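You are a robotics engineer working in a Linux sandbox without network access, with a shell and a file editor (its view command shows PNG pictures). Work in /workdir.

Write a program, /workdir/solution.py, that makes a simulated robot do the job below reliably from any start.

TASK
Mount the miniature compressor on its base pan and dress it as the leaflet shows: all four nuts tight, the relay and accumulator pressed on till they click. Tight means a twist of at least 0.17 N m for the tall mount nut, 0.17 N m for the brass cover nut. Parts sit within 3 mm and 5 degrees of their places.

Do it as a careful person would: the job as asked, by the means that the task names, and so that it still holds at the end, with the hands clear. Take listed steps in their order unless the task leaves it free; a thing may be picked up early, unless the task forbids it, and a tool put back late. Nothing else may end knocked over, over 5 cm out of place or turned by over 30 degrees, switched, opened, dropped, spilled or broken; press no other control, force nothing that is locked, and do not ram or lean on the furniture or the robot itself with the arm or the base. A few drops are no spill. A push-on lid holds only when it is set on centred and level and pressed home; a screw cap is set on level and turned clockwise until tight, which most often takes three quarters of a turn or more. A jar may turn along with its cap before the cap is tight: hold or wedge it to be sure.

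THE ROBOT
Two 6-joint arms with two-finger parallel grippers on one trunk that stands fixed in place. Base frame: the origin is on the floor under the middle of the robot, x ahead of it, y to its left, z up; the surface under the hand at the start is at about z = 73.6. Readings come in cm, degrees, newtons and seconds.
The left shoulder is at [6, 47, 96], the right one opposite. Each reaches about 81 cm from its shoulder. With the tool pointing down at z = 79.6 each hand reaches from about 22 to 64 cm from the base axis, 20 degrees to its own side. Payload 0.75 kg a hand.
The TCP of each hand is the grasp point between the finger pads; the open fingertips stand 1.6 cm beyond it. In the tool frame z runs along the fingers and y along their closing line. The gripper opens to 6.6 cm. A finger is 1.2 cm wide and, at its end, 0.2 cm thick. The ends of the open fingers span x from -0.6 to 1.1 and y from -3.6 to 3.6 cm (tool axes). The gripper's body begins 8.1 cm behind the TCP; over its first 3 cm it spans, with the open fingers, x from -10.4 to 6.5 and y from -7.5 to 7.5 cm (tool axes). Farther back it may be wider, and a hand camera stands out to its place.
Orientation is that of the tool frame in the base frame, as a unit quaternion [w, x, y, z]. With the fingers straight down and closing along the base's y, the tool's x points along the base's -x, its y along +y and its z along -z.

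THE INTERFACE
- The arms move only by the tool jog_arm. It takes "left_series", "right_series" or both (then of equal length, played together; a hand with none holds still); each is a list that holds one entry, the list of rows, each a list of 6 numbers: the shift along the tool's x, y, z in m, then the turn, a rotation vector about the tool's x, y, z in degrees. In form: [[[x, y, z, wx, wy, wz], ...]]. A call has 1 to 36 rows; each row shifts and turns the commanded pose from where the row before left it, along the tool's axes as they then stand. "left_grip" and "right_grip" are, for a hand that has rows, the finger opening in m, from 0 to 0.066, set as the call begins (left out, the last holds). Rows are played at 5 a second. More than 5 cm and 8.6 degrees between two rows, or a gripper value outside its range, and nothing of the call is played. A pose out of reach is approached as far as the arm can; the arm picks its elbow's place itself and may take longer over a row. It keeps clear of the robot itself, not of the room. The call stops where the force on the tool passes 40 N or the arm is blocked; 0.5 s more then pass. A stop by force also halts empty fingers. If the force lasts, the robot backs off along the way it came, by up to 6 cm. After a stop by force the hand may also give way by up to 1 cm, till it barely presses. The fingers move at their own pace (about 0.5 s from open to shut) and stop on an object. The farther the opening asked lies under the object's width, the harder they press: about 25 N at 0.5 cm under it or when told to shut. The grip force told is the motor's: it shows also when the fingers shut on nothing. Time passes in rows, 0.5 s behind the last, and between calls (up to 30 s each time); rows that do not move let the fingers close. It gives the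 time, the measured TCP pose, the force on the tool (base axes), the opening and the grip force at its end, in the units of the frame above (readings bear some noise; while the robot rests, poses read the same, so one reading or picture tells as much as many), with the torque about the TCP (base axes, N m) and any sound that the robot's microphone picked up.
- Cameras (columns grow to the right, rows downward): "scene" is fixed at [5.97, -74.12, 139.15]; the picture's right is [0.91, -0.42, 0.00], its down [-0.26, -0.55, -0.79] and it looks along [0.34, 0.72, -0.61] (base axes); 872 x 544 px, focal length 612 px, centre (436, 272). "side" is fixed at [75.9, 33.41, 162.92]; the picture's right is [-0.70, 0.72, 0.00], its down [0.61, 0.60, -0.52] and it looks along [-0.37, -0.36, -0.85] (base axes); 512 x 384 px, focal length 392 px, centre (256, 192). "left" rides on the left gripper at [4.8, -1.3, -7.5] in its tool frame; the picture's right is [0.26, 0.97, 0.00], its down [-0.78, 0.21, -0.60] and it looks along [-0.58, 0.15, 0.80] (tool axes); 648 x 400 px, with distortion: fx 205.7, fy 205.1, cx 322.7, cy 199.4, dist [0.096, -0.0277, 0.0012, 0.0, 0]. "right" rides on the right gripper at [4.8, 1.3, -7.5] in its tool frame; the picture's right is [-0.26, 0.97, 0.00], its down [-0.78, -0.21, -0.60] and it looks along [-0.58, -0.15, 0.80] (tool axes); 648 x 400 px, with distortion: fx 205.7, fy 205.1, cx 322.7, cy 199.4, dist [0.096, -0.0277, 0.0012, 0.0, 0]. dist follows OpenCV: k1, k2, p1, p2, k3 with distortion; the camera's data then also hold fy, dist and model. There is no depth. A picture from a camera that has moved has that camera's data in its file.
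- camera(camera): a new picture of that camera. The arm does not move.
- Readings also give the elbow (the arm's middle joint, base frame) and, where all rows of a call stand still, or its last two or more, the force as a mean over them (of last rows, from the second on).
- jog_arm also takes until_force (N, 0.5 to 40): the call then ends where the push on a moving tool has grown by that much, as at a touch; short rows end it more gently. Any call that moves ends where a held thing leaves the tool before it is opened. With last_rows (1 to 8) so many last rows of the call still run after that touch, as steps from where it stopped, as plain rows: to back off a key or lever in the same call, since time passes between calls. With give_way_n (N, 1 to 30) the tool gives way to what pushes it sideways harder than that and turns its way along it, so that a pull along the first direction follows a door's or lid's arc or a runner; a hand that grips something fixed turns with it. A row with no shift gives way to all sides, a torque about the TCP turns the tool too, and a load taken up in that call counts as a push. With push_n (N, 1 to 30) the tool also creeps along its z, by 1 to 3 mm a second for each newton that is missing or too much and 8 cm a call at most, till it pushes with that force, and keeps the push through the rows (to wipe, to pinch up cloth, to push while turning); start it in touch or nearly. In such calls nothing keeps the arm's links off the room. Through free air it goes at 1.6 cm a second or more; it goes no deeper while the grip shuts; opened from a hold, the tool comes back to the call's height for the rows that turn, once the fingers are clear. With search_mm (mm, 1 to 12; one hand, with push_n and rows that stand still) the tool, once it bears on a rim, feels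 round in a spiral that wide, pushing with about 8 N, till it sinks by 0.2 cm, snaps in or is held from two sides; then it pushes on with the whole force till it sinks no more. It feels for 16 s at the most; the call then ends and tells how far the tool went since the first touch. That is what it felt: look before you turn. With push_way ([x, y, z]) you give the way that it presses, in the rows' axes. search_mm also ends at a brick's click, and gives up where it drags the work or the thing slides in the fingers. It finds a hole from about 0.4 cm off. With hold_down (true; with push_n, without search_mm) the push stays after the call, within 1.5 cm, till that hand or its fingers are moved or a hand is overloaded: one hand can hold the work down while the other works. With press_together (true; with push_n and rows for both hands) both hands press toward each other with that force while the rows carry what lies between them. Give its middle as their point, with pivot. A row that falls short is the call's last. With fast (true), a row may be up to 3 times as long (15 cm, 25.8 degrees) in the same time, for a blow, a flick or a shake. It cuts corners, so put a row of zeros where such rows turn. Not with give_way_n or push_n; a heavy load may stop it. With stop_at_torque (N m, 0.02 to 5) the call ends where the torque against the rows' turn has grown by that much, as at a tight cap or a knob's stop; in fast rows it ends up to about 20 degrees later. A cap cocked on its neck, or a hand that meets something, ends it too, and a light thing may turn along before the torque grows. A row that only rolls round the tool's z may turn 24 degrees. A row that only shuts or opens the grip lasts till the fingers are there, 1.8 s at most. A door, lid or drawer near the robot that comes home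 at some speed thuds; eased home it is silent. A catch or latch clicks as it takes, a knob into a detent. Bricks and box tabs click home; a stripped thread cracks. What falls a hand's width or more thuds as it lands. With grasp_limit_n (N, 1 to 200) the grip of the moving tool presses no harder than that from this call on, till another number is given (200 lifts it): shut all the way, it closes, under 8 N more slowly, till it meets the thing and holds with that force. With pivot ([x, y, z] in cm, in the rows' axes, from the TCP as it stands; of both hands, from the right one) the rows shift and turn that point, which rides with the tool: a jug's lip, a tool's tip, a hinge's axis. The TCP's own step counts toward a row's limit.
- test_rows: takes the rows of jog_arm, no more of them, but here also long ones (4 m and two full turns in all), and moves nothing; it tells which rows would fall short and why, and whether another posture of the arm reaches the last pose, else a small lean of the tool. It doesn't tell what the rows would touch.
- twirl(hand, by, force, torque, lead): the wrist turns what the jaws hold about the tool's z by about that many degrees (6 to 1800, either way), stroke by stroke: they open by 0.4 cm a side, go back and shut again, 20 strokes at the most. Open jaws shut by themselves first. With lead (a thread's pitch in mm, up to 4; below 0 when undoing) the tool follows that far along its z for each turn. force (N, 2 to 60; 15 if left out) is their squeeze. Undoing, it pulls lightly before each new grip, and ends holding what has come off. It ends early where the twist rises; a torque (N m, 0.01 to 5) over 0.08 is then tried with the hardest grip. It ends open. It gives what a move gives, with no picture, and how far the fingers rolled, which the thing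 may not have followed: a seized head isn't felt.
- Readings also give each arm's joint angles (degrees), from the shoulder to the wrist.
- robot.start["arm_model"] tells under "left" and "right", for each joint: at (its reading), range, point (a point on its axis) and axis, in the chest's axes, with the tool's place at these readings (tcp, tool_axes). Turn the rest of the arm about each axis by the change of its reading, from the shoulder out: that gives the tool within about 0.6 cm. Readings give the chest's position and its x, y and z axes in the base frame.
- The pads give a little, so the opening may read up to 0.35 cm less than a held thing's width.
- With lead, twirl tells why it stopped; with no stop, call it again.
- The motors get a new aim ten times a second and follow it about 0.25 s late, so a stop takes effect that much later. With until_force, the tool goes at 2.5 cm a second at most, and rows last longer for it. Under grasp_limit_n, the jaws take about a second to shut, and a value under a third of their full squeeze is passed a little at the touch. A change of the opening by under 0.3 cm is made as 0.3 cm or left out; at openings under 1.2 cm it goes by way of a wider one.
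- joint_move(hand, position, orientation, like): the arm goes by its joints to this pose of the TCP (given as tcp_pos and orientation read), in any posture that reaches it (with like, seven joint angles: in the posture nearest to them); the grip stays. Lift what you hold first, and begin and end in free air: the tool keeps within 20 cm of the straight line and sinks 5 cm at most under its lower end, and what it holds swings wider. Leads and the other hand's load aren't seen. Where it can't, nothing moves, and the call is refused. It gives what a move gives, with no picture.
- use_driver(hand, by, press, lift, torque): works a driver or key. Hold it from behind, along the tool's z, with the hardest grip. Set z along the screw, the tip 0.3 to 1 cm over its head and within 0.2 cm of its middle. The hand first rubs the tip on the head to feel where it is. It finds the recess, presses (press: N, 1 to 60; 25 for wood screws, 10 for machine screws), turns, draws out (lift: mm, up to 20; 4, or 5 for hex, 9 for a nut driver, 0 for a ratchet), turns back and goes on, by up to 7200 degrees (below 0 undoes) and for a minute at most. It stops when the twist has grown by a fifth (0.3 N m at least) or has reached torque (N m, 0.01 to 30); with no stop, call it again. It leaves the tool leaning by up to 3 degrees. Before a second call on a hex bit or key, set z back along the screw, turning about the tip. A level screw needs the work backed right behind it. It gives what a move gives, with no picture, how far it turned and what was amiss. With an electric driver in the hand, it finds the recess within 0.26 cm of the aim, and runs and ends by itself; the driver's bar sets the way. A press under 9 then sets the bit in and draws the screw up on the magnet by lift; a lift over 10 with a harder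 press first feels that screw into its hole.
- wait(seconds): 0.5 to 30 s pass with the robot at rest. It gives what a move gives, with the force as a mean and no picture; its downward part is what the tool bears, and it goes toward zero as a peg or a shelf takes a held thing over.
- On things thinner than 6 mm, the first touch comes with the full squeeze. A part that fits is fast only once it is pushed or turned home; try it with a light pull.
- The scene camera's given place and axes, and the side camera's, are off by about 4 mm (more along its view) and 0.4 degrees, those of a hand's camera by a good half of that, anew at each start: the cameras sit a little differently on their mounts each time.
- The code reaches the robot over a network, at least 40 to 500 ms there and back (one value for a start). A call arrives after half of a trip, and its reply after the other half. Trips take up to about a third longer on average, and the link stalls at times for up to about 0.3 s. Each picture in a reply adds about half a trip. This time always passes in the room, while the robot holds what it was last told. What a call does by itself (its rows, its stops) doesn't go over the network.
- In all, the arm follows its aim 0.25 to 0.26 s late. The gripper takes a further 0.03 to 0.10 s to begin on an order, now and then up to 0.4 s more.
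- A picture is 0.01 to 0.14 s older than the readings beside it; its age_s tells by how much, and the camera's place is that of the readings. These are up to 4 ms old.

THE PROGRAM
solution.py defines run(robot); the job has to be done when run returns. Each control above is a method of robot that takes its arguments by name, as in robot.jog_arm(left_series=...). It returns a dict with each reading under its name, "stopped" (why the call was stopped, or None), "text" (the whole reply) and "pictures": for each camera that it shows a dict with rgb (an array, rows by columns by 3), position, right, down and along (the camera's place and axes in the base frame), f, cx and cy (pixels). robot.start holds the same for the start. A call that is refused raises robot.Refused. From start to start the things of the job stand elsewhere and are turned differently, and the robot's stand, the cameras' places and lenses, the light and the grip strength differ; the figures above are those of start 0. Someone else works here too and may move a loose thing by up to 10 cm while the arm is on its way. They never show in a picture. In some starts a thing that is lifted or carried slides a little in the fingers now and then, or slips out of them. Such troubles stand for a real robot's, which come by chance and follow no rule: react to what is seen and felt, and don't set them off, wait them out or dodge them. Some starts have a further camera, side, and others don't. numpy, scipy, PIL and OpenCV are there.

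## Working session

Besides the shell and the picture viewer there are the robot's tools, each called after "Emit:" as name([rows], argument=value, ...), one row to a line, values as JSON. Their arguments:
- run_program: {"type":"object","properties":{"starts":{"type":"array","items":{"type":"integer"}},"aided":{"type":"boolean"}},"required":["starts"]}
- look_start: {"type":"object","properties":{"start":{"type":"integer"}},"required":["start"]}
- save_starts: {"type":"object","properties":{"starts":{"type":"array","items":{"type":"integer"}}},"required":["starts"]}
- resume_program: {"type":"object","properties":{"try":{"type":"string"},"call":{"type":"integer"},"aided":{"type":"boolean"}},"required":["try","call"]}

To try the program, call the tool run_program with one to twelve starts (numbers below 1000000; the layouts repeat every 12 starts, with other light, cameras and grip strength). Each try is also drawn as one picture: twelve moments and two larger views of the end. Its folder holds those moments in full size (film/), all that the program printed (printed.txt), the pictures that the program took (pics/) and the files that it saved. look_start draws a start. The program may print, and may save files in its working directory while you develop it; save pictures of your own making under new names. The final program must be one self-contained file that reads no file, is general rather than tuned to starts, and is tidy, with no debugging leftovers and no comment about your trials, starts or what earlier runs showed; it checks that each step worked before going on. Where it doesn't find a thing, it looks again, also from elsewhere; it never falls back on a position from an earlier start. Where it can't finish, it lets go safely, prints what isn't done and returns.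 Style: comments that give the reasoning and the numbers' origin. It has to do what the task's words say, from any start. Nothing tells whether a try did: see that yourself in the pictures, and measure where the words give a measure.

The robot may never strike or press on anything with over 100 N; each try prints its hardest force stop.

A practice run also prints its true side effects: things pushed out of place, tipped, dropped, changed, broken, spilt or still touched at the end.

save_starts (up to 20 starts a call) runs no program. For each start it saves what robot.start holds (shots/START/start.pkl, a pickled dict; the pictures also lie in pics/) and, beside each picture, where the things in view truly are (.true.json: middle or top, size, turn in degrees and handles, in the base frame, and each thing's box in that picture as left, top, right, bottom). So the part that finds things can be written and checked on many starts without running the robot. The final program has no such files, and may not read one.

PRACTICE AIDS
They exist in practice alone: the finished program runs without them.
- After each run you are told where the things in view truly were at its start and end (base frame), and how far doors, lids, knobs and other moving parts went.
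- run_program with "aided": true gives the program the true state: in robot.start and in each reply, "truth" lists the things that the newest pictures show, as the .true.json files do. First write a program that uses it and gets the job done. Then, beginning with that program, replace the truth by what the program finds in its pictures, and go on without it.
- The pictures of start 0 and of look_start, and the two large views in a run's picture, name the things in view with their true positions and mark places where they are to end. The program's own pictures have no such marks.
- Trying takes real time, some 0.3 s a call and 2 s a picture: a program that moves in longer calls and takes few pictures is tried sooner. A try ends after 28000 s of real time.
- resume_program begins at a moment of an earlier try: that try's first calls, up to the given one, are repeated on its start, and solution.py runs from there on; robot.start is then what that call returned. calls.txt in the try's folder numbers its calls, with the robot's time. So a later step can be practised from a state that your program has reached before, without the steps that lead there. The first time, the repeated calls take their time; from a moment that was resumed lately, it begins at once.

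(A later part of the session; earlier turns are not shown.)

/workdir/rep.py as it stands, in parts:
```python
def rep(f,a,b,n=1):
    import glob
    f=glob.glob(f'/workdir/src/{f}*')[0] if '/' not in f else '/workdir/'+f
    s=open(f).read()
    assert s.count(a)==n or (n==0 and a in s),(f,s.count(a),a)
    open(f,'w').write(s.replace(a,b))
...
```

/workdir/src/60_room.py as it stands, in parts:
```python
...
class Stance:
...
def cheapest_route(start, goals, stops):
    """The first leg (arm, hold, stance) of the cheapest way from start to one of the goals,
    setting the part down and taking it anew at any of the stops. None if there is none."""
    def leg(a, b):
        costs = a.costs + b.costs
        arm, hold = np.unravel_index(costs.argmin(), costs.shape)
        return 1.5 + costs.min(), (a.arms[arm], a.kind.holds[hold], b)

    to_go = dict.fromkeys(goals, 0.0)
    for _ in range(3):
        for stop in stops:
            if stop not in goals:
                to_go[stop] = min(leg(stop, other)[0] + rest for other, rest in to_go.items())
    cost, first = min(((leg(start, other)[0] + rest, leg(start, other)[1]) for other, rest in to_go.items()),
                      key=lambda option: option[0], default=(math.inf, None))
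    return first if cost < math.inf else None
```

```bash
cd /workdir && cat > /tmp/e.py <<'E'
from rep import *
rep('60',"to_go[stop] = min(leg(stop, other)[0] + rest for other, rest in to_go.items())","to_go[stop] = min((leg(stop, other)[0] + rest for other, rest in to_go.items()), default=math.inf)")
E
PYTHONPATH=. python3 /tmp/e.py; ./mk; ps aux | grep dry | head; cd dev; (CK=/workdir/runs/034_start47/ck_54.pkl python3 dry.py 11 > /tmp/o0.txt 2>&1; python3 dry.py 0 1 2 3 4 5 > /tmp/o2.txt 2>&1) & (python3 dry.py 11:11:0,0,1.5 10:10:6,4,0 > /tmp/o1.txt 2>&1; python3 dry.py 6 7 8 9 10 11 > /tmp/o3.txt 2>&1) & cd /workdir; cat src/80_assembly.py | head -300
```

```text
agent    15461  0.0  0.0   4320  2620 ?        S    11:07   0:00 grep dry
# ---------------------------------------------------------------------------------------------
# The leaflet's steps.
# ---------------------------------------------------------------------------------------------

class Step:
    """One part's way into its seat, which is given in the frame of the pan or of the compressor.
    entry is the height above the seat at which part and seat first meet, catch that at which the
    part waits to be screwed or pressed home. From drop cm above that it gets there by itself. aside
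    keeps it off the centre stud on its way down."""

    def __init__(self, kind, on_pan, seat, entry, catch=0.0, drop=0.35, most_lean=35, aside=(0, 0, 0)):
        self.kind, self.on_pan, self.seat = kind, on_pan, pose(None, seat)
        self.entry, self.catch, self.drop, self.most_lean, self.aside = entry, catch, drop, most_lean, np.array(aside)


STUDS = STUD_CIRCLE + FEET
STEPS = [*[Step(MOUNT, True, stud + 2.1 * UP, 4.5, drop=2.3) for stud in STUDS],
         Step(COMPRESSOR, True, STUD_CIRCLE + 3.1 * UP, 2.6, most_lean=56),
         *[Step(BUSH, True, stud + 4.1 * UP, 2.4, drop=1.0) for stud in STUDS],
         *[Step(TALL_NUT, True, stud + 6.2 * UP, 1.0, 0.55, drop=0.9, most_lean=2) for stud in STUDS],
         Step(ACCUMULATOR, False, (*SOCKET, 6.4), 1.05, 0.15, most_lean=56),
         Step(PROTECTOR, False, (*POCKET, 8.7), 0.75, 0.1, most_lean=25, aside=(0, -0.6, 0)),
         Step(RELAY, False, (*POST, 8.85), 0.7, 0.46, most_lean=25, aside=(0, 0.6, 0)),
         Step(COVER, False, (0, 0, 9.3), 2.1, drop=0.7),
         Step(BRASS_NUT, False, (0, 0, 11.6), 1.0, 0.5, drop=0.9, most_lean=2)]
BENEATH = {COMPRESSOR: [MOUNT], BUSH: [COMPRESSOR], TALL_NUT: [BUSH], COVER: [PROTECTOR, RELAY], BRASS_NUT: [COVER]}
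# Where the pan can be gripped (along its front rim and by its studs), and the middle of its weight.
PAN_HANDLES = np.vstack([slab([0.15 - PAN_HALF[0]], range(-9, 6, 2), [PAN_RIM + 0.25]), STUDS + 4.5 * UP])
PAN_MIDDLE = np.array([0, 2.2, 0])
# Points of the pan that have to be over the board, or it tips on its skids when the accumulator is pressed.
PAN_BEARING = np.array([[-2, -10.5, 0], [-2, 10.5, 0], [-5.5, 0, 0]])
LIFTING_REACH = 56   # how far from its shoulder a leaning hand can lift the compressor
HOVER = 2.2          # the height above the entry from which a seat is last looked at
ROLL_END = 160.0     # the wrist's roll is used this far either way
TIGHT = 0.245        # N m: the task's 0.17, and four times the scatter of a mean of three readings
# Where the fingertips press on a part that clicks home: their height on it, and their opening.
PRESS_POINTS = {RELAY: (1.05, 0.8), ACCUMULATOR: (2.9, 1.2)}
NUTS = (TALL_NUT, BRASS_NUT)
TRIES = 6            # how often a step is begun before the job is given up


class Job(Hands):
    def __init__(self, robot):
        super().__init__(robot)
        self.unmoved = []    # parts that could not be got out of the pan's way
        self.placed = {}     # for each step, the arm that has put a part in its seat, and that part
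        self.done = set()    # the steps that have been seen to be right

    # The pan's place. A nut can be turned only with the tool upright, which an arm manages to
    # about 59 cm from its shoulder, and so the pan has to be drawn nearer.

    def reach_for_nuts(self, T):
        """For the pan at T, how much farther the better placed arm could reach over its studs."""
        nuts = apply(T, [*(STUDS + 6.2 * UP), STUD_CIRCLE + 14.7 * UP])
        wrists = nuts + (WRIST_TO_TCP + 2 + HOVER + 1) * UP
        return max(60.0 - np.linalg.norm(wrists - arm.chain.shoulder, axis=1).max() for arm in self.arms)

    def wishes(self):
        """What may be asked of the pan's pose, the most first; each gives the cm to spare. Where no
        one place suits the nuts and the arm next to the compressor, the compressor goes in first, as
        near to that arm as may be."""
        for compressor in self.room.loose(COMPRESSOR):
            def within(reach, T):
                return reach - norm((apply(T, STUD_CIRCLE) - self.nearer_arm(compressor.at).chain.shoulder)[:2])

            return [lambda T: min(within(LIFTING_REACH + 2, T), self.reach_for_nuts(T)),
                    *(functools.partial(within, LIFTING_REACH + more) for more in (3, 7, 10))]
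        return [self.reach_for_nuts]

    def from_edge(self, T):
        """How much nearer to the board's front edge the pan could stand."""
        return apply(inverse(self.room.board.T) @ T, PAN_BEARING)[:, 0].min() + BOARD_HALF[0]

    def in_the_way(self, workplace):
        return [part for part in self.room.loose() if part not in self.unmoved and not self.room.over_pan(part.at)
                and self.room.obstructs(part.kind, part.T, workplace)]

    def drawn(self, handle, way):
        """The pan's pose once a handle is drawn along a way. Its middle swings in behind the handle
        like a trailer; 8 cm is the radius at which a plate of its size rubs."""
        T = self.room.pan.T
        lever = T[:3, :3] @ ((handle - PAN_MIDDLE) * [1, 1, 0])
        before = math.radians(wrap(heading(way) - heading(lever)))
        after = 2 * math.atan(math.tan(before / 2) * math.exp(-norm(way) * norm(lever) / (8 ** 2 + norm(lever) ** 2)))
        return shifted(T, way) @ pose(rot_z(math.degrees(before - after)), handle) @ pose(None, -handle)

    def pan_grip(self, arm, handle, way, cleared=()):
        """(cost, tool pose) of the best grip by which to draw a handle along a way."""
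        pan = self.room.pan

        def extra_cost(arm, tool):
            if handle[2] < 3.0 and abs(tool[:3, 1] @ pan.T[:3, 0]) < 0.99:
                return math.inf
            # Across the fingers' closing line only friction holds.
            return 3 * (1 - (tool[:3, 1] @ unit(way)) ** 2) + strain(arm, shifted(tool, way))

        stance = Stance(HANDLE, pan.T @ pose(None, handle), Space(self.room, cleared), [arm], extra_cost=extra_cost)
        return stance.best_tool(arm, HANDLE.holds[stance.costs.argmin()])

    def plan_draw(self, wish):
        """(workplace, arm, handle, way) that meets a wish with the least drawing, turning and clearing, or None."""
        room, plans = self.room, []
        for place in apply(room.board.T, slab(np.arange(-8, 4.1), np.arange(-6, 26.1), [0])):
            way = place - room.pan.at
            if wish(shifted(room.pan.T, way)) < -2:
                continue
            for handle, arm in itertools.product(PAN_HANDLES, self.arms):
                # The waist is too soft to shove the pan sideways, so an arm moves it in line with its shoulder.
                aslant = 90 - abs(90 - angle(way[:2], (arm.chain.shoulder - apply(room.pan.T, handle) - way / 2)[:2]))
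                T = self.drawn(handle, way)
                if aslant < 30 and self.from_edge(T) > 0 and wish(T) > 1:
                    plans.append((0.6 * norm(way) + 0.3 * abs(rotvec(inverse(room.board.T) @ T)[2]) + (aslant / 15) ** 2,
                                  T, arm, handle, way))
        fixed = np.vstack([room.holder] + [apply(part.T, part.shape.skin) for part in self.unmoved])
        best = math.inf, None
        for cost, T, *draw in sorted(plans, key=lambda plan: plan[0]):
            if cost < best[0] and room.leeway(fixed, T, 1.5).min() > -0.7:
                cleared = self.in_the_way(T)
                cost += 2 * sum(part.kind.span for part in cleared)
                if cost < best[0] - 1:
                    best = min(best, (cost + self.pan_grip(*draw, cleared)[0], (T, *draw)), key=lambda plan: plan[0])
        return best[1]

    def to_clear(self):
        """The loose parts in the pan's way, and those in the compressor's: once the pan is near, there
        may be no room left to pass them to the other hand."""
        parts = self.in_the_way(self.room.workplace)
        for compressor in self.room.loose(COMPRESSOR):
            arm = self.nearer_arm(compressor.at)
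            beyond = norm((compressor.at - arm.chain.shoulder)[:2]) - LIFTING_REACH
            parts += self.plan_slide(arm, compressor, (beyond + 1.5) * (beyond > 0))[1]
        return [part for part in parts if part not in self.unmoved]

    def clear_way(self):
        """Move those parts, the big ones first. Returns whether that could be done."""
        for _ in range(20):
            parts = self.to_clear()
            if not parts:
                return True
            movable = next((part for part in sorted(parts, key=lambda part: -part.kind.span) if self.next_leg(part)), None)
            part = movable or parts[0]
            part = self.locate(part.kind, part)
            if part in self.to_clear():
                if not self.next_leg(part):
                    if movable:
                        continue
                    self.unmoved.append(part)
                    return False
                self.put_aside(part)
        raise Trouble("the pan's way could not be cleared")

    def draw_pan(self, arm, handle, way):
        pan = self.room.pan
        self.sight(arm, pan)
        tool = self.pan_grip(arm, handle, way)[1]
        if tool is None:
            raise Trouble("there is no room to grip the pan")
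        # As deep as may be; the corner of a leaning fingertip is lower than its middle.
        tool = shifted(tool, (0.9 * abs(tool[2, 0]) - 0.25) * UP)
        arm.set_opening(2.4)
        self.travel(arm, backed_off(tool, 5))
        self.close_in(arm, tool, 5)
        arm.squeeze()
        # It slides at about 17 N, for which the soft joints need some 4 cm of lead. The lead is
        # kept in the joints' own terms, from how far they still trail. The aim's height gives way
        # to the vertical force, from before the start: pressed down, the pan would not slide.
        lead, rise, count = np.zeros(6), 0.0, math.ceil(norm(way) / 1.5)
        for number in range(-2, count + 5):
            goal = arm.joints_for(shifted(tool, np.clip(number / count, 0, 1) * way + rise * UP))
            start, end = arm.command, arm.holding(goal) + lead
            arm.play([start + share * (end - start) for share in np.linspace(0.2, 1, 5)])
            log("   drawn", arm.miss(tool), arm.force, arm.opening)
            if arm.stopped or arm.opening < 0.1 or arm.miss(tool) @ unit(way) > norm(way) - 0.3:
                break
            lead += 0.6 * (goal - arm.q) * (number > 0)
            rise += 0.04 * (arm.force[2] + 2)
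        if arm.stopped:
            self.room.barred.append(tool)
        self.room.move(pan, self.drawn(handle, arm.miss(tool) * [1, 1, 0]))
        arm.rest()
        arm.regain_command()
        arm.set_opening(2.4)
        arm.glide(backed_off(arm.tool, 6), 0.6)

    def bring_pan_near(self):
        room = self.room
        for _ in range(6):
            room.workplace = room.pan.T
            for wish in self.wishes():
                # Once work has begun, the reserve in the reach takes up the pan's small shifts.
                if wish(room.pan.T) > (-0.3 if self.placed else 0.3):
                    return
                plan = self.plan_draw(wish)
                if plan:
                    break
            else:
                # From the board's front it cannot be drawn sideways, so it is first pushed back.
                plan = self.plan_draw(lambda T: self.from_edge(T) - min(11.5, self.from_edge(room.pan.T) + 8))
                if not plan:
                    break
            room.workplace, *draw = plan
            log("DRAW", draw[0].hand, *draw[1:], apply(inverse(self.room.board.T), self.room.workplace[:3, 3]), rotvec(inverse(self.room.board.T) @ self.room.workplace)[2], [part.kind.name for part in self.in_the_way(self.room.workplace)])
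            if self.clear_way():
                self.draw_pan(*draw)
                self.unmoved = []
                self.take_stock()
            log("PAN", apply(inverse(self.room.board.T), self.room.pan.at), rotvec(inverse(self.room.board.T) @ self.room.pan.T), wish(self.room.pan.T))
        raise Trouble("the pan could not be drawn into reach")

    # Seating a part

    def relocate(self, parent, views):
        """Note where the pan stands, from its own edges or from the mounted compressor's. A fit that
        is some degrees off still has a third of them, so one with under 45 % is tried from other turns."""
        spread = [0.5, 0.5, 0.2, 0.3, 0.3, 3]
        fit = self.refit(parent, views, spread, 1.0)
        if fit.support < 0.45:
            fit = max(fit, *(Fit(parent.shape, parent.T @ pose(rot_z(turn)), fit.sights).search((2, 2, 0), 0.25).refine(spread)
                             for turn in range(-8, 9, 2)), key=lambda fit: fit.support)
            log("  turned fit", fit.T[:3, 3] - parent.at, rotvec(inverse(parent.T) @ fit.T), fit.support)
        if fit.support < BELIEVED:
            self.stock_taken = False
            raise Trouble("the pan is not where it was")
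        self.room.move(self.room.pan, fit.T @ inverse(parent.T) @ self.room.pan.T)

    def sight(self, arm, parent):
        """Look at the pan or the compressor with the arm that is to work on it: what is left of that
        arm's errors is then the same in the looking and in the doing. Returns the views."""
        views = self.look_round(apply(parent.T, STUD_CIRCLE + 5 * UP if parent is self.room.pan else 7 * UP), None, 4, 18, arm)
        self.relocate(parent, views)
        return views

    def check_beneath(self, step, parent, views):
        """What a step is to cover still lies open, so it may have been moved since it was put there."""
        for earlier, (_, part) in self.placed.items():
            if part.kind in BENEATH.get(step.kind, ()) and norm((part.T - parent.T @ step.seat)[:2, 3]) < COMPRESSOR.span:
                fit = self.refit(part, views, [0.15, 0.15, 0.15, 2, 2, 1])
                if fit.count > 20 and fit.support < BELIEVED:
                    self.done.remove(earlier)
                    raise Trouble("the %s has left its seat" % part.kind.name)

    def goal(self, step, part, parent):
        def roll_used(arm, tool):
            return abs(MIRROR[arm.hand] * arm.joints_for(tool)[5] + ROLL_END) / 20 if step.most_lean < 5 else 0

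        return Stance(part.kind, parent.T @ step.seat, Space(self.room, [part]), self.arms, step.entry + HOVER,
                      step.most_lean, 0.9, roll_used)

    def fetch(self, step, parent):
        """Get a part for this step into a hand that can seat it, by way of the board if it has to
        change hands or be turned over. Returns that arm."""
        part = None
        for _ in range(8):
            part = self.locate(step.kind, part)
            goal = self.goal(step, part, parent)
            leg = self.open_leg(part, [goal])
            if not leg:
                continue
            start, arm, hold, end = leg
            if end is goal:
                self.check_beneath(step, parent, self.sight(arm, parent))
            self.take(arm, part, start, hold)
            if end is goal:
                return arm
            self.set_down(arm, end)
        raise Trouble("the %s does not get nearer to its place" % step.kind.name)

    def insert(self, arm, step, parent):
        """Lower the held part as far as it goes without force. Returns the tool's pose with the part
        right home, and the part's foot in the tool frame."""
        part, kind = arm.held, step.kind

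        def planned_tool():
            tool = self.goal(step, part, parent).best_tool(arm, arm.hold, 4 if kind in NUTS else 12)[1]
            if tool is None or (kind in NUTS and abs(arm.hold[0, 3]) > 0.27):
                raise Trouble("the %s has slid in the fingers" % kind.name)
            return tool

        self.travel(arm, shifted(planned_tool(), parent.T[:3, :3] @ step.aside + (step.entry + HOVER) * UP))
        for _ in range(3):
            views = [self.check_hold(arm)]
            planned_tool()
            fit = self.refit(parent, views, [0.06, 0.06, 0.02, 0.05, 0.05, 0.3])
            if fit.count > 45 and fit.support < 0.22:
                raise Trouble("the seat of the %s is not where it was" % kind.name)
            self.check_beneath(step, parent, views)
            # One picture betters what four have shown only if it shows the seat's surroundings well.
            seat = (fit if fit.count > 60 and fit.support > 0.48 else parent).T @ step.seat
            if kind is not COMPRESSOR:
                seat[:3, :3] = swing(part.axis, seat[:3, 2] * np.sign(part.axis[2])) @ part.T[:3, :3]
            tool = seat @ inverse(arm.hold)
            foot = apply(inverse(tool), seat[:3, 3] + kind.foot)
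            arm.glide(shifted(tool, (step.entry + 0.55) * UP), 0.5)
            if not arm.settle(shifted(tool, (step.entry + 0.45) * UP), foot, 0.09 if kind.rubber else 0.06, 0.25):
                arm.lift(HOVER)
                break
            log("  above", arm.miss(tool, foot), truth(self, part.kind, part.at))
            if kind.rubber:
                # Rubber is held so lightly that it would slide in the fingers unfelt, so this is looked for.
                hold = arm.hold
```

```bash
cd /workdir; cat src/80_assembly.py | tail -n +301
```

```text
                arm.lower(tool, foot, step.entry - 0.5)
                self.check_hold(arm)
                if norm(arm.hold[:3, 3] - hold[:3, 3]) < 0.3 and angle(arm.hold[:3, 2], hold[:3, 2]) < 10:
                    arm.lower(tool, foot, 0.3)
            elif arm.lower(tool, foot, step.catch - 0.3) > step.catch + 0.2 and kind not in NUTS:
                log("  stuck", arm.miss(tool, foot), arm.force, truth(self, part.kind, part.at))
                arm.pause(2, push_n=9, search_mm=2.5, push_way=(-arm.tool[2, :3]).tolist())
            miss = arm.miss(tool, foot)
            log("  lowered", miss, arm.force, truth(self, part.kind, part.at))
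            self.check_grip(arm)
            if kind is ACCUMULATOR:
                # It is held far from its foot, so a rim may have levered it aside.
                self.check_hold(arm)
            askew = angle((tool @ arm.hold)[:3, 2], seat[:3, 2]) > 7 and not kind.rubber
            if miss[2] < step.catch + step.drop and norm(miss[:2]) < 0.45 and not askew:
                return shifted(tool, miss * [0.5, 0.5, 0]), foot
            arm.rest()
            arm.lift(step.entry + 1.2 - miss[2])
        raise Trouble("the %s does not go into its seat" % kind.name)

    def confirm(self, arm, part, step, parent, proud):
        """See that the part sits where it should, or up to proud cm higher."""
        def sits(fit, within):
            miss = fit.T[:3, 3] - part.at
            miss[2] -= np.clip(miss[2], 0, proud)
            return fit.support > BELIEVED and norm(miss) < within and angle(fit.T[:3, 2], part.axis) < 25 * within

        if not sits(self.refit(part, [arm.look()], [0.2, 0.2, 0.1, 4, 4, 1]), 0.22):
            views = self.look_round(apply(part.T, part.kind.middle), part, 4, 14, arm)
            self.relocate(parent, views)
            sights = self.room.sights(views, part, radius=part.kind.height + step.entry)
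            fit = max((Fit(part.shape, shifted(part.T, rise * UP), sights).refine(LOOSE)
                       for rise in np.arange(0, step.entry + 0.4, 0.4)), key=lambda fit: fit.gain)
            log("  confirm", fit.T[:3, 3] - part.at, angle(fit.T[:3, 2], part.axis), fit.support, fit.gain, snap(fit))
            if not sits(fit, 0.32):
                part.T, part.parent = fit.T, None
                del self.placed[step]
                raise Trouble("the %s does not sit in its place" % part.kind.name)

    # Pressing home

    @property
    def clicked(self):
        return any(arm.clicked for arm in self.arms)

    def press_till_click(self, arm, tool, point, pushes):
        for push in pushes:
            arm.press(tool, point, push)
            log("   press", push, arm.miss(tool, point), arm.force, arm.clicked)
            if arm.stopped or self.clicked:
                break
        arm.rest()
        arm.regain_command()

    def press_from_above(self, arm, part):
        """Press on the part's top with the fingertips. They can push harder than a grip, which
        slips at 25 N, and leave the part free to stand straight. Returns the arm that has done it:
        the given one, if that reaches."""
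        height, opening = PRESS_POINTS[part.kind]
        tip = np.array([PAD[0], 0, FINGERTIP])

        def best_tool():
            stance = Stance(part.kind, part.T, Space(self.room, [part]), [arm], slack=opening - 2 * part.kind.radius)
            return stance.best_tool(arm, pose(rot_y(180), tip) @ pose(None, -height * UP))[1]

        if best_tool() is None:
            arm = self.other(arm)
            self.sight(arm, part.parent)
        tool = best_tool()
        if tool is None:
            raise Trouble("the %s cannot be pressed from above" % part.kind.name)
        self.travel(arm, shifted(tool, 3 * UP))
        arm.set_opening(opening)
        arm.glide(shifted(tool, (part.kind.height / 2 - height + 0.5) * UP), 0.5)
        arm.settle(shifted(tool, (part.kind.height / 2 - height + 0.4) * UP), tip)
        arm.lower(tool, tip, -0.5)
        self.press_till_click(arm, tool, tip, (15, 20, 24, 28, 31, 34))
        arm.glide(shifted(tool, 3.5 * UP), 0.5)
        arm.set_opening(3.5)
        return arm

    # Screwing on

    def roll_to(self, arm, roll, **options):
        arm.roll(roll - MIRROR[arm.hand] * arm.command[5], **options)

    def start_thread(self, arm, step, parent):
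        """Turn the nut under a light push, then draw the barely closed fingers off it. A nut that
        has taken the thread stays behind; a firm pull would shift the pan."""
        nut = arm.held
        tool, foot = self.insert(arm, step, parent)
        arm.press(tool, foot, 4)
        self.roll_to(arm, ROLL_END, pace=12, grasp_limit_n=15)
        arm.rest()
        log("  turned", arm.miss(tool, foot), arm.force, arm.moment, truth(self, nut.kind, nut.at))
        arm.pause(grasp_limit_n=3)
        arm.lift(2.0)
        arm.pause(2)
        log("  pulled", arm.miss(tool), arm.force, arm.opening, truth(self, nut.kind, nut.at))
        if arm.opening > 2 * nut.kind.radius - 0.4:
            arm.pause(grasp_limit_n=7)
            raise Trouble("the %s does not take the thread" % nut.kind.name)
        arm.held = None

    def centre_on(self, arm, nut, step):
        """Find the nut between the open fingers, and the pan by it. The two pictures are half a turn of
        the wrist apart, which cancels the errors in the camera's place. Returns whether it is there."""
        arm.rest()
        views = []
        for roll in (90, -90):
            self.roll_to(arm, roll)
            views.append(arm.look())
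        seat = nut.parent.T @ step.seat
        nut.T = shifted(seat, step.catch / 2 * UP)
        fit = self.refit(nut, views, [0.3, 0.3, 0.45, 0.5, 0.5, 1], 0.9)
        nut.T, shift = seat, fit.T[:3, 3] - seat[:3, 3]
        log("  centre", shift, truth(self, nut.kind, nut.at))
        # Of its height, up to the whole thread is the nut's own; the rest is the arm's error.
        shift[2] -= np.clip(shift[2], 0, step.catch)
        if fit.support > BELIEVED:
            self.room.move(self.room.pan, shifted(self.room.pan.T, shift))
        return fit.support > BELIEVED

    def pull_tight(self, arm, grips):
        """Turn in small steps with the full grip, as long as that holds. Once the nut bears, the twist
        grows by about 0.01 N m a degree. Returns whether the nut is tight."""
        twists, best = [0.0, 0.0], 0.0
        while grips() and len(twists) < (37 if max(twists) > 0.1 else 10):
            arm.roll(2.0, still=3)
            twists.append(-arm.moment @ arm.chain.forward(arm.q)[:3, 2])
            best = max(best, np.mean(twists[-3:]))
            log("   twist", truth(self, TALL_NUT if arm.tool[2, 3] < self.room.board.at[2] + 11 else BRASS_NUT, arm.tool[:3, 3]), arm.q[5], arm.opening, arm.moment, twists[-1])
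            # A strong grip is used for some more margin; a weak one slips before that.
            if best > TIGHT + 0.04 or (best > TIGHT and twists[-1] < 0.7 * best):
                break
        return best > TIGHT

    def tighten(self, arm, nut, step):
        """Run the nut down with a light grip, which slips at about 0.1 N m, and pull it tight. That
        takes six turns of 1 mm. Returns whether it is tight."""
        wide, origin = 2 * nut.kind.radius + 0.8, np.zeros(3)

        def aim(rise=0.0):
            R = arm.tool[:3, :3]
            return pose(swing(R[:, 2], -nut.axis) @ R, nut.at + (nut.kind.height / 2 + 0.6 + rise) * UP)

        def grips():
            return abs(arm.opening + 0.1 - 2 * nut.kind.radius) < 0.3 and norm(arm.miss(aim(), origin)[:2]) < 0.4

        if norm(arm.miss(aim(), origin)) > 3:
            self.travel(arm, pose(rot_z(heading(nut.at - arm.chain.shoulder)) @ rot_y(180), aim(2.5)[:3, 3]))
        snug = False
        for stroke in range(14):
            arm.set_opening(wide)
            if (stroke == 0 or snug) and not (arm.settle(aim(0.9), origin, 0.2, 0.4) and self.centre_on(arm, nut, step)):
                return False
            self.roll_to(arm, -ROLL_END)
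            if not arm.settle(aim(), origin, 0.12, 0.25):
                return False
            arm.rest(aim())
            log("  stroke", stroke, arm.miss(aim(), origin), arm.force, truth(self, nut.kind, nut.at))
            arm.squeeze(FULL_GRIP if snug else 11)
            if snug and self.pull_tight(arm, grips):
                return True
            if grips():
                self.roll_to(arm, ROLL_END, pace=ROW_ROLL if stroke < 4 else 12, grasp_limit_n=11, stop_at_torque=0.07)
            snug = arm.stopped or stroke > 5 or not grips()
            log("   ran", arm.q[5], arm.moment, arm.opening, arm.stopped, arm.miss(aim(), origin))
        return False

    # The steps

    def place(self, step, parent):
        """Bring the step's part into its seat and leave it there."""
        self.bring_pan_near()
        for part in self.room.loose():
            if step.kind in (MOUNT, COMPRESSOR) and part.kind is not step.kind and self.room.over_pan(part.at) and self.next_leg(part):
                self.put_aside(self.locate(part.kind, part))
        arm = self.fetch(step, parent)
        part = arm.held
        arm.clicked = self.other(arm).clicked = False
        try:
            if part.kind in NUTS:
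                self.start_thread(arm, step, parent)
            else:
                tool, foot = self.insert(arm, step, parent)
                if step.catch:
                    self.press_till_click(arm, tool, foot, (10, 14, 18))
                self.let_go(arm, 0.9)
        except Trouble as trouble:
            log("  trouble over the seat", trouble)
            # What leaves the fingers over its seat may have stayed there, which is looked at next.
            if norm(((arm.tool @ arm.hold) - parent.T @ step.seat)[:2, 3]) > 1 or not self.has_lost(arm):
                raise
            self.let_go(arm, 2 * part.kind.radius)
        part.T, part.parent = parent.T @ step.seat, parent
        self.placed[step] = arm, part

    def open_steps(self):
        return [step for step in STEPS if step not in self.done]

    def mount_next(self):
        step = self.open_steps()[0]
        parent = self.room.pan if step.on_pan else next(part for part in self.room.parts if part.kind is COMPRESSOR)
        if step in self.placed:
            self.sight(self.placed[step][0], parent)
        else:
            self.place(step, parent)
        (arm, part), fast = self.placed[step], True
        if part.kind in NUTS:
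            fast = self.tighten(arm, part, step)
            arm.rest()
            arm.set_opening(2 * part.kind.radius + 0.8)
            arm.glide(backed_off(arm.tool, 3.5), 0.6)
        elif part.kind in PRESS_POINTS:
            if not self.clicked:
                self.confirm(arm, part, step, parent, step.catch)
                arm = self.press_from_above(arm, part)
            fast = self.clicked
        self.confirm(arm, part, step, parent, 0.0 if fast else step.catch)
        if not fast:
            raise Trouble("the %s does not get %s" % (part.kind.name, "tight" if part.kind in NUTS else "to click"))
        self.done.add(step)
        log("MOUNTED", part.kind.name, part.at, truth(self, part.kind, part.at))

    def attempt(self, action, *arguments):
        """Do something; after trouble, empty the hands and begin it again from a fresh look. Pictures
        that show too little to compute with (ValueError) count as trouble too."""
        for tries_left in range(TRIES - 1, -1, -1):
            try:
                for arm in self.arms:
                    self.empty_hand(arm)
                if self.room.pan and not self.stock_taken:
                    self.take_stock()
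                return action(*arguments)
            except (Trouble, self.robot.Refused, ValueError) as trouble:
                log("TROUBLE", trouble, "" if isinstance(trouble, Trouble) else traceback.format_exc())
                if not tries_left:
                    raise Trouble(trouble) from trouble

    def withdraw(self):
        """Take the hands clear. What cannot be carried to a free spot is lowered where it is."""
        try:
            for arm in self.arms:
                if self.room.pan:
                    self.attempt(self.park, arm)
        except Trouble:
            for arm in self.arms:
                if arm.held:
                    arm.lower(arm.tool, PAD, -30)
                    self.let_go(arm)


def run(robot):
    job = Job(robot)
    try:
        job.attempt(job.explore)
        job.attempt(job.bring_pan_near)
        # A step comes up again if its part leaves the seat, so there is room for some more.
        for _ in range(len(STEPS) + 6):
            if job.open_steps():
                job.attempt(job.mount_next)
    except Trouble as trouble:
        print("Stopped, as %s." % trouble)
    job.withdraw()
    lacking = ", ".join(step.kind.name for step in job.open_steps())
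    print("Not mounted: %s." % lacking if lacking else "The compressor is mounted and dressed.")
```

```bash
cd /workdir; head -230 src/70_hands.py
```

```text
# ---------------------------------------------------------------------------------------------
# Going about the room, looking at things, taking them and setting them down.
# ---------------------------------------------------------------------------------------------

# Joint angles that hold a hand high and to its own side, out of the other's way.
PARK = np.array([-10.0, -15.0, 100.0, 0.0, 95.0, 0.0])
# Joint angles from which a hand's camera overlooks the table from 20 cm or more above it. Every
# joint varies among them, so that the calibration can tell the joints' errors apart.
OUTLOOKS = np.array([[-6, -8, 108, 10, 62, -25], [4, 14, 80, -8, 78, 5], [25, -10, 105, 0, 80, 20],
                     [15, -5, 115, 22, 48, 65], [45, 19, 71, -15, 100, 124], [45, 16, 88, 20, 52, 75],
                     [55, 28, 52, -8, 108, 45], [58, 27, 74, -32, 88, 15], [26, 18, 79, 18, 95, -55],
                     [52, 14, 80, -15, 62, -75], [55, 10, 104, -45, 66, -105], [35, -15, 122, 5, 40, -145]], float)


def joint_line(a, b):
    """Rows from one posture to another, at about 15 cm a second."""
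    count = math.ceil(np.abs((b - a) / [3.0, 3.0, 4.0, 5.0, 5.0, 7.0]).max())
    return [a + share * (b - a) for share in eased(count)]


class Hands:
    def __init__(self, robot):
        self.robot, self.room = robot, Room()
        self.arms = [Arm(robot, hand) for hand in HANDS]
        self.stock_taken = True    # false once something has fallen or may have been pushed

    def other(self, arm):
        return self.arms[arm is self.arms[0]]

    def nearer_arm(self, place):
        return min(self.arms, key=lambda arm: norm(place - arm.chain.shoulder))

    # Going about

    def way_to(self, arm, goal):
        """Joint readings along the lowest arch to the goal that keeps clear of everything. Low,
        because a part may slip from the fingers. Its ends may be close to things; the clearance
        has to grow with the distance from them."""
        space = Space(self.room, [arm.held])
        load = [solid.at(arm.hold) for solid in arm.held.shape.solids] if arm.held else []
        ends = [arm.tool, arm.tool_at(goal)]
        gaps = [space.clearance(end, arm.opening, load) for end in ends]

        def lack(q):
            T = arm.tool_at(q)
            needs = [0.7 * gap - 0.1 + 0.2 * norm((T - end)[:2, 3]) + 0.01 * norm(rotvec(inverse(end) @ T))
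                     for end, gap in zip(ends, gaps)]
            gap = space.clearance(T, arm.opening, load)
            return min(1.5 + arm.weight / 10, *needs) - gap if gap > min(0.3, *gaps) - 0.2 else math.inf

        def line(a, b):
            return joint_line(a, b) if np.abs(b - a).max() > 0.3 else []

        def raised(end, height, slant):
            way = UP + slant * unit((arm.chain.shoulder - end[:3, 3]) * [1, 1, 0])
            return np.clip(arm.joints_for(shifted(end, way * max(0.0, height - end[2, 3]))), JOINT_LOW - 3, JOINT_HIGH + 3)

        narrow = []
        for slants, lift in itertools.product(((0, 0), (0, 0.6), (0.6, 0), (0.6, 0.6)), (0, 2, 4, 7, 10, 14, 19, 25)):
            up, down = (raised(end, lift + min(ends[0][2, 3], ends[1][2, 3]), slant) for end, slant in zip(ends, slants))
            # Far out the shoulder cannot raise the compressor, so it does all its raising first.
            top = up + np.array([0, -1, 1, 0, 0, 0]) * max(0.0, up[1] - down[1]) * bool(arm.weight and arm.overreach(ends[1]))
            rising, way = line(arm.q, up), line(up, top) + line(top, down) + line(down, goal)
            narrow.append((max(map(lack, rising * bool(slants[0]) + way), default=0), rising + way or [goal]))
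            if narrow[-1][0] <= 0:
                break
        lacking, way = min(narrow, key=lambda option: option[0])
        if lacking == math.inf:
            self.room.barred.append(ends[1])
            raise Trouble("there is no free way for the %s hand" % arm.hand)
        return way

    def go(self, arm, way, **options):
        arm.follow(way, **options)
        if arm.stopped:
            arm.lift(4)
            self.stock_taken = False
            raise Trouble("the %s hand was stopped on its way" % arm.hand)

    def park(self, arm):
        if np.abs(arm.q - PARK).max() > 5:
            self.go(arm, self.way_to(arm, PARK))

    def travel(self, arm, T):
        self.park(self.other(arm))
        self.go(arm, self.way_to(arm, np.clip(arm.joints_for(T), JOINT_LOW - 4, JOINT_HIGH + 3)))

    # Looking

    def survey(self):
        """Pictures of the whole table, from one hand after the other. Both begin and end parked."""
        views = []
        for arm in self.arms:
            for outlook in OUTLOOKS:
                self.go(arm, joint_line(arm.q, outlook) + [outlook] * 2, opening=FULLY_OPEN)
                views.append(arm.look())
            self.go(arm, joint_line(arm.q, PARK))
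        return views

    def explore(self):
        """Calibrate the arms and find everything."""
        for arm in self.arms:
            arm.restate(PARK)
        room, views = Room(), self.survey()
        features = [Features(view) for view in views]
        for gate in (8, 1, 0.4):
            spots = calibrate(self.arms, features, gate)
        room.board = find_board(views, spots)
        room.pan = find_pan(room, views)
        room.clutter = find_clutter(room, spots)
        find_parts(room, views)
        self.room = room

    def take_stock(self):
        """Look over the table again, and find anew whatever is no longer in its place. Returns the views."""
        room = self.room
        for arm in self.arms:
            self.park(arm)
        views = self.survey()
        fit = self.refit(room.pan, views, [1, 1, 0.05, 0.1, 0.1, 3], 1.5)
        room.move(room.pan, (fit if fit.support > BELIEVED else find_pan(room, views)).T)
        doubted = [part for part in room.loose() if Fit(part.shape, part.T, nearest_sights(room, part.kind, part.at, views, part))
                   .refine(LOOSE).support < BELIEVED]
        room.parts = [part for part in room.parts if part not in doubted]
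        find_parts(room, views, doubted=doubted)
        self.stock_taken = True
        return views

    def viewpoints(self, arm, centre, distance, subject):
        """(strain, tool pose, line of sight) for poses from which this hand's camera sees centre."""
        space, options = Space(self.room), []
        screens = [solid.at(thing.T) for thing in self.room.things([subject]) for solid in thing.shape.solids]
        outward = rot_z(heading(centre - arm.chain.shoulder))
        for lean, roll, off_axis in itertools.product((0, 25, 50), range(-135, 136, 45), (5, 30)):
            R = outward @ rot_y(180 - lean) @ rot_z(roll)
            sight = R @ rot_y(-off_axis)[:, 2]
            eye = centre - distance * sight
            tool = pose(R, eye - R @ arm.mount[:3, 3])
            cost = strain(arm, tool)
            if (cost < math.inf and sight[2] < -0.45 and space.clearance(tool, FULLY_OPEN) > 1.5
                    and not (subject and hidden((centre - subject.kind.radius * sight)[None], eye, screens, 0.0)[0])):
                options.append((cost, tool, sight))
        return options

    def look_round(self, centre, subject=None, count=3, distance=15.0, arm=None):
        """Pictures of a place from sides as different as the hand can reach."""
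        arm = arm or self.nearer_arm(centre)
        options = []
        for farther in (0, 2, 5, 9, 16):
            options += self.viewpoints(arm, centre, distance + farther, subject)
            # Lines of sight that scatter by 0.25 radians give the depth well enough.
            if len(options) >= count + 2 and (farther > 5 or norm(np.std([option[2] for option in options], axis=0)) > 0.25):
                break
        chosen = max(itertools.combinations(options[::1 + len(options) // 22], min(count, len(options))),
                     key=lambda group: min((norm(a[2] - b[2]) for a, b in itertools.combinations(group, 2)), default=0)
                     - 0.05 * sum(option[0] for option in group))
        tools, views = [option[1] for option in chosen], []
        while tools:
            tools.sort(key=lambda tool: -np.abs(arm.joints_for(tool) - arm.q).sum())
            self.travel(arm, tools.pop())
            if arm.opening < FULLY_OPEN - 0.3:
                arm.set_opening(FULLY_OPEN)
            views.append(arm.look())
        return views

    def refit(self, thing, views, spread, reach=0.45, axes=np.eye(3)):
        """A thing's fit near where it is thought to be. Other edges may mimic its own, so a fit
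        farther off has to be clearly the better one."""
        sights = self.room.sights(views, thing)
        fit = Fit(thing.shape, thing.T, sights).refine(spread, 0.15, axes)
        moved = Fit(thing.shape, thing.T, sights).search(np.minimum(reach, 2 * np.array(spread[:3])), 0.15, axes)
        distance = norm(moved.T[:3, 3] - thing.at)
        if distance and moved.refine(spread, max(0.15, reach / 4), axes).support > fit.support + 0.07 * distance / reach:
            fit = moved
        log("  refit", thing.kind.name if thing.kind else "pan", (fit.T[:3, 3] - thing.at) @ axes, rotvec(fit.T[:3, :3] @ thing.T[:3, :3].T) @ axes, fit.support, fit.count, snap(fit))
        return fit

    def inspect(self, part):
        """Look at a loose part from near, to know just how it rests. Returns whether it is there."""
        kind, place = part.kind, apply(part.T, part.kind.middle)
        views = self.look_round(place, part, 4, min(21, 11.5 + 1.5 * kind.span))
        sights = self.room.sights(views, part)
        if kind is COMPRESSOR:
            fit = fit_compressor(Fit(CORE, part.T, sights).search((0.9, 0.9, 0), 0.3).refine(LOOSE))
        else:
            fit = max(fit_part(self.room, kind, place, 0.9, sights), Fit(part.shape, part.T, sights).refine(LOOSE),
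                      key=lambda fit: fit.gain)
        log("INSPECT", kind.name, fit.T[:3, 3], fit.T[:3, 3] - part.at, angle(fit.T[:3, 2], UP), fit.support, fit.gain, snap(fit), keep(self, part, views), truth(self, kind, fit.T[:3, 3]))
        if kind in PALE_KINDS and fit.support < 0.5:
            rivals = {rival: fit_part(self.room, rival, place, 0.9, sights) for rival in PALE_KINDS}
            rival = max(rivals, key=lambda rival: rivals[rival].support)
            if rivals[rival].support > max(fit.support + 0.1, BELIEVED):
                # Whatever was taken for the rival may be the part sought, so all of that is found anew.
                mistaken = self.room.loose(rival)
                self.room.parts = [other for other in self.room.parts if other not in mistaken]
                self.room.parts += [Thing(rival.shape, rivals[rival].T, rival)] * bool(mistaken)
                return False
        # Chrome mirrors the board and shows few of its edges, so they are counted rather than their share.
        if fit.gain < 11:
            return False
        if kind is PROTECTOR:
            tell_ends_apart(fit)
        # What stands nearly flat stands quite flat.
        flat = self.room.board.axis * np.sign(fit.T[2, 2])
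        part.T = pose(swing(fit.T[:3, 2], flat) @ fit.T[:3, :3], fit.T[:3, 3]) if angle(fit.T[:3, 2], flat) < 7 else fit.T
        return True

    def locate(self, kind, part=None):
        """A loose part of a kind, seen from near: the given one, unless it is gone."""
        views, refuted = None, []
        for _ in range(8):
            if part not in self.room.parts:
                part = min(self.room.loose(kind), key=lambda part: norm(part.at - self.room.pan.at), default=None)
            if part and self.inspect(part):
                return part
            if part:
                self.room.parts.remove(part)
            if not views:
                views = self.take_stock()
            elif part:
                refuted.append(part.at)
                find_parts(self.room, views, refuted=refuted)
            else:
                break
        raise Trouble("no loose %s was found" % kind.name)

    def has_lost(self, arm):
        arm.pause(6)
        return arm.opening < 0.5
```

```bash
cd /workdir; tail -n +231 src/70_hands.py
```

```text
    def check_grip(self, arm):
        # The pads give by 1 to 2 mm.
        if abs(arm.opening + 0.15 - arm.held.kind.width(arm.hold)) > 0.45:
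            raise Trouble("the %s is not in the fingers" % arm.held.kind.name)

    def check_hold(self, arm):
        """See how the part sits in the fingers, since it may slide at any time. Returns the view."""
        self.check_grip(arm)
        part, view = arm.held, arm.look()
        part.T = view.tool @ arm.hold
        fit = self.refit(part, [view], [0.3, 0.05, 0.3, 2, 8, 2], 0.6, view.tool[:3, :3])
        if fit.support < BELIEVED:
            raise Trouble("the %s does not sit in the fingers as it should" % part.kind.name)
        # One picture misjudges the part's distance by up to 1.5 mm, and its tilt by up to 5 degrees
        # (a long part's by 2). So while nothing has slid, these are kept as the part was taken.
        sight, shift = unit(part.at - view.eye), fit.T[:3, 3] - part.at
        slid = norm(np.cross(shift, sight)) > 0.15 or angle(fit.T[:3, 2], part.axis) > (6 if part.kind.height < 4 else 2.5)
        if not slid:
            arm.depth_error = np.clip(shift @ sight, -0.15, 0.15)
        part.T = pose((fit if slid or part.kind is COMPRESSOR else part).T[:3, :3], fit.T[:3, 3] - arm.depth_error * sight)
        arm.hold = inverse(view.tool) @ part.T
        log("  hold", slid, part.at, angle(part.axis, UP), truth(self, part.kind, part.at))
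        return view

    # Taking and setting down

    def close_in(self, arm, tool, standoff):
        """Bring the open fingers round a thing, correcting once half way in."""
        arm.glide(backed_off(tool, 0.55 * standoff), 0.8)
        if arm.settle(backed_off(tool, 0.55 * standoff), within=0.2, within_height=0.4):
            arm.glide(shifted(tool, 0.1 * UP), 0.5)
            if arm.settle(tool, within=0.1, within_height=0.15):
                log("  take miss", arm.miss(tool))
                return
        arm.glide(backed_off(tool, standoff), 0.8)
        self.room.barred.append(tool)
        raise Trouble("the %s hand does not get to its grip" % arm.hand)

    def plan_slide(self, arm, part, nearer):
        """(way, the loose parts on it) by which to slide the compressor so much nearer to an arm. Its
        lane is then kept free."""
        room, options = self.room, []
        outline = apply(part.T, part.shape.skin)
        inward = nearer * unit((arm.chain.shoulder - part.at) * [1, 1, 0])

        def meets(lane, points):
            before, passing = (spatial.cKDTree(own[:, :2]).query(points[:, :2])[0].min() for own in (outline, lane))
            return passing < min(1.1, before - 0.1)

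        for aslant in range(-40, 41, 10):
            way = rot_z(aslant) @ inward / math.cos(math.radians(aslant))
            lane = np.vstack([outline + share * way for share in np.linspace(0, 1, 12)])
            met = [thing for thing in room.things([part, room.board]) if meets(lane, apply(thing.T, thing.shape.skin))]
            on_board = not nearer or (np.abs(apply(inverse(room.board.T), part.at + way)[:2]) < BOARD_HALF - BODY_RADIUS).all()
            if on_board and not meets(lane, room.holder) and all(thing in room.loose() for thing in met):
                crowding = -min(0, room.leeway(outline + way, room.workplace).min() + 1.5)
                options.append((norm(way) + 10 * len(met) + 20 * crowding, way, met, lane))
        if not options:
            raise Trouble("the compressor stands too far out to be lifted")
        _, way, met, room.lane = min(options, key=lambda option: option[0])
        return way, met

    def take(self, arm, part, stance, hold):
        kind, tool = part.kind, stance.best_tool(arm, hold)[1]
        grip = inverse(part.T) @ tool
        arm.set_opening(opening_for(kind, hold))
        self.travel(arm, backed_off(tool, kind.standoff))
        fit = self.refit(part, [arm.look()], [0.3, 0.3, 0.03, 0.3, 0.3, 2])
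        if fit.support < BELIEVED or norm(fit.T[:3, 3] - part.at) > 0.8:
            raise Trouble("the %s is not where it was" % kind.name)
        slide = self.plan_slide(arm, part, arm.overreach(tool))[0] if kind is COMPRESSOR else np.zeros(3)
        part.T = fit.T
        self.close_in(arm, part.T @ grip, kind.standoff)
        arm.hold, arm.depth_error = inverse(arm.tool) @ part.T, 0.0
        arm.hold[1, 3] = 0.0
        arm.squeeze(8 if kind.rubber else FULL_GRIP)
        if norm(slide) > 0.5:
            arm.glide(shifted(arm.tool, slide + UP), 0.4, shifted(arm.tool, UP), free=False)
            log("  slid", slide, arm.miss(tool), arm.overreach(arm.tool), arm.force)
        arm.held, arm.taken_from = part, shifted(part.T, arm.miss(part.T @ grip) * [1, 1, 0])
        arm.lift(2.0)
        self.check_hold(arm)

    def let_go(self, arm, slack=1.4):
        """Open the fingers and draw them back."""
        part, tool = arm.held, arm.tool
        part.T, arm.held = tool @ arm.hold, None
        arm.rest()
        arm.set_opening(min(FULLY_OPEN, arm.opening + 0.15 + slack))
        arm.glide(backed_off(tool, part.kind.standoff), 0.6)

    def set_down(self, arm, stance):
        arm.held.stopovers.append(stance.T)
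        tool = stance.best_tool(arm, arm.hold, 10)[1]
        if tool is None:
            raise Trouble("the %s has turned in the fingers" % arm.held.kind.name)
        self.travel(arm, shifted(tool, 2.0 * UP))
        arm.glide(shifted(tool, 0.7 * UP), 0.5)
        height = arm.lower(tool, PAD, 0.05 if arm.held.kind.rubber else -0.3)
        log("  set down", height)
        self.let_go(arm)

    def surroundings(self, part, passing):
        """A search tree of the points, as seen from above, that a part to be set down has to keep off."""
        room = self.room
        points = [room.clutter, room.holder] + [apply(thing.T, thing.shape.skin) for thing in room.things([part, room.board])]
        if not passing and room.loose(COMPRESSOR) not in ([], [part]):
            points.append(room.lane)
        return spatial.cKDTree(np.vstack(points)[:, :2])

    def free_spots(self, part, passing):
        """Places with room round them, on the board or on the table by its left end: some that both
        hands reach, and some near each. A part that is only passing may also stand in the pan, or where
        the pan or the compressor are to go."""
        room, span = self.room, part.kind.radius if part.kind is ACCUMULATOR else part.kind.span
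        own = np.array(slab(np.arange(-12, 12.1, 1.5), np.arange(-33, 48.1, 1.5), [0]))
        on_board = (np.abs(own[:, :2]) < BOARD_HALF - min(span, 4) - 1).all(1)
        spots = apply(room.board.T, own)
        spots[:, 2] = room.ground(spots)
        free = self.surroundings(part, passing).query(spots[:, :2])[0] - span
        if not passing:
            free = np.minimum(free, room.leeway(spots, room.workplace) + 1.2 - span)
        usable = (free > 1.5) & (on_board | (own[:, 1] > BOARD_HALF[1] + span + 3))
        reaches = np.array([np.linalg.norm((spots - arm.chain.shoulder)[:, :2], axis=1) for arm in self.arms])
        chosen = []
        for reach in (reaches.max(0), *reaches):
            # The arms are handiest from 40 to 54 cm before their shoulders.
            worth = np.where(usable, np.minimum(free, 5.0) + 1.5 * on_board - 0.5 * np.maximum(0, np.abs(reach - 47) - 7), -np.inf)
            for _ in range(3):
                for spot in chosen:
                    worth[np.linalg.norm(spots - spot, axis=1) < 4] = -np.inf
                if worth.max() > -np.inf:
                    chosen.append(spots[worth.argmax()])
        return chosen

    def stops(self, part, lying, passing):
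        """Stances in which a part can be set down on its way. The accumulator cannot stand."""
        kind, space = part.kind, Space(self.room, [part])
        if lying:
            rests = [pose(rot_z(yaw) @ rot_y(90), kind.radius * UP) for yaw in range(0, 360, 45) if kind.radius < 2]
        elif kind is COMPRESSOR:
            rests = [pose(rot_z(yaw)) for yaw in range(0, 360, 30)]
        else:
            flips = (0, 180) if part.axis[2] < -0.5 and not kind.rubber else (0,)
            rests = [pose(rot_x(flip), -kind.foot) for flip in flips if kind is not ACCUMULATOR]

        def stop(T):
            # A part that has been here before did not get on from here.
            visits = sum(norm((T - U)[:3, 3]) < 2.5 and angle(T[:3, 2], U[:3, 2]) < 20 for U in part.stopovers)
            # It never lands quite as planned, so more reach is asked than taking it needs.
            return Stance(kind, T, space, self.arms, 3.5, 53, extra_cost=lambda arm, tool: 2 * visits, passing=passing)

        poses = [pose(self.room.board.T[:3, :3], spot) @ rest for spot in self.free_spots(part, passing) for rest in rests]
        surroundings = self.surroundings(part, passing)
        return [stop(T) for T in poses if surroundings.query(apply(T, kind.shape.skin)[:, :2])[0].min() > 0.7
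                and (passing or not self.room.obstructs(kind, T, self.room.workplace))]

    def next_leg(self, part, goals=None):
        """(start, arm, hold, end) of the next move toward one of the goals; without goals, toward any
        spot where it can stay. None if there is none. Only if nothing else will do is a part laid on its
        side, where it may roll, or left to ride in the pan while that is drawn."""
        room = self.room
        start = Stance(part.kind, part.T, Space(room, [part]), self.arms)
        stops, leg = [], None
        for lying, passing in itertools.product((False, True), repeat=2):
            if not leg:
                stops += self.stops(part, lying, passing)
                leg = cheapest_route(start, goals or [stop for stop in stops if not stop.passing], stops)
        if not (leg or goals or room.over_pan(part.at)):
            leg = cheapest_route(start, [stop for stop in stops if room.over_pan(stop.T[:3, 3])], stops)
        log(*(["LEG", part.kind.name, part.at, leg[0].hand, leg[1][:3, 2], "goal" if leg[2] in (goals or ()) else "stop", leg[2].T[:3, 3], leg[2].T[:3, 2], "cpu", time.process_time()] if leg else ["NO LEG", part.kind.name, part.at]))
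        return leg and (start, *leg)

    def open_leg(self, part, goals=None):
        """The next leg. If another part stands in its way, that is moved instead, and None returned."""
        leg = self.next_leg(part, goals)
        if not leg:
            return self.make_room(part)
        start, arm, hold, _ = leg
        tool = start.best_tool(arm, hold)[1]
        if part.kind is COMPRESSOR:
            for other in self.plan_slide(arm, part, arm.overreach(tool))[1]:
                return self.put_aside(self.locate(other.kind, other))
        return leg

    def put_aside(self, part):
        """Carry a part to where it can stay."""
        for _ in range(5):
            leg = self.open_leg(part)
            if not leg:
                return
            start, arm, hold, stop = leg
            self.take(arm, part, start, hold)
            self.set_down(arm, stop)
            if not stop.passing or (self.room.over_pan(part.at) and not self.next_leg(part)):
                return
            part = self.locate(part.kind, part)

    def make_room(self, part):
        """Move away the nearest neighbour of a part that the fingers cannot get at."""
        for other in sorted(self.room.loose(), key=lambda other: norm(other.at - part.at) - other.kind.span):
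            if other is not part and norm(other.at - part.at) < other.kind.span + part.kind.span + 5 and self.next_leg(other):
                return self.put_aside(self.locate(other.kind, other))
        raise Trouble("the fingers cannot get at the %s" % part.kind.name)

    def empty_hand(self, arm):
        """After trouble: put down what the hand still holds."""
        part = arm.held
        if part and self.has_lost(arm):
            self.room.parts.remove(part)
            arm.held, self.stock_taken = None, False
            arm.lift(part.kind.standoff)
        elif part:
            def cost(stop):
                own, tool = stop.best_tool(arm, arm.hold, 10)
                return own if tool is None else own + arm.weight * max(0.0, arm.overreach(arm.tool) - arm.overreach(tool))

            back = Stance(part.kind, arm.taken_from, Space(self.room, [part]), self.arms)
            for lying, passing in itertools.product((False, True), repeat=2):
                stop = min(self.stops(part, lying, passing) + [back] * passing, key=cost, default=None)
                if stop and cost(stop) < math.inf:
                    return self.set_down(arm, stop)
            # It cannot rest as it is held, so it is lowered till it touches, let go and found again.
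            tool = min((pose(rot_z(heading(spot - arm.chain.shoulder)) @ rot_y(180), spot + 2 * UP)
                        for spot in self.free_spots(part, True) or [arm.taken_from[:3, 3]]), key=lambda tool: strain(arm, tool))
            self.travel(arm, shifted(tool, (part.kind.span + 3) * UP))
            arm.lower(tool, PAD, -0.4)
            self.let_go(arm)
```

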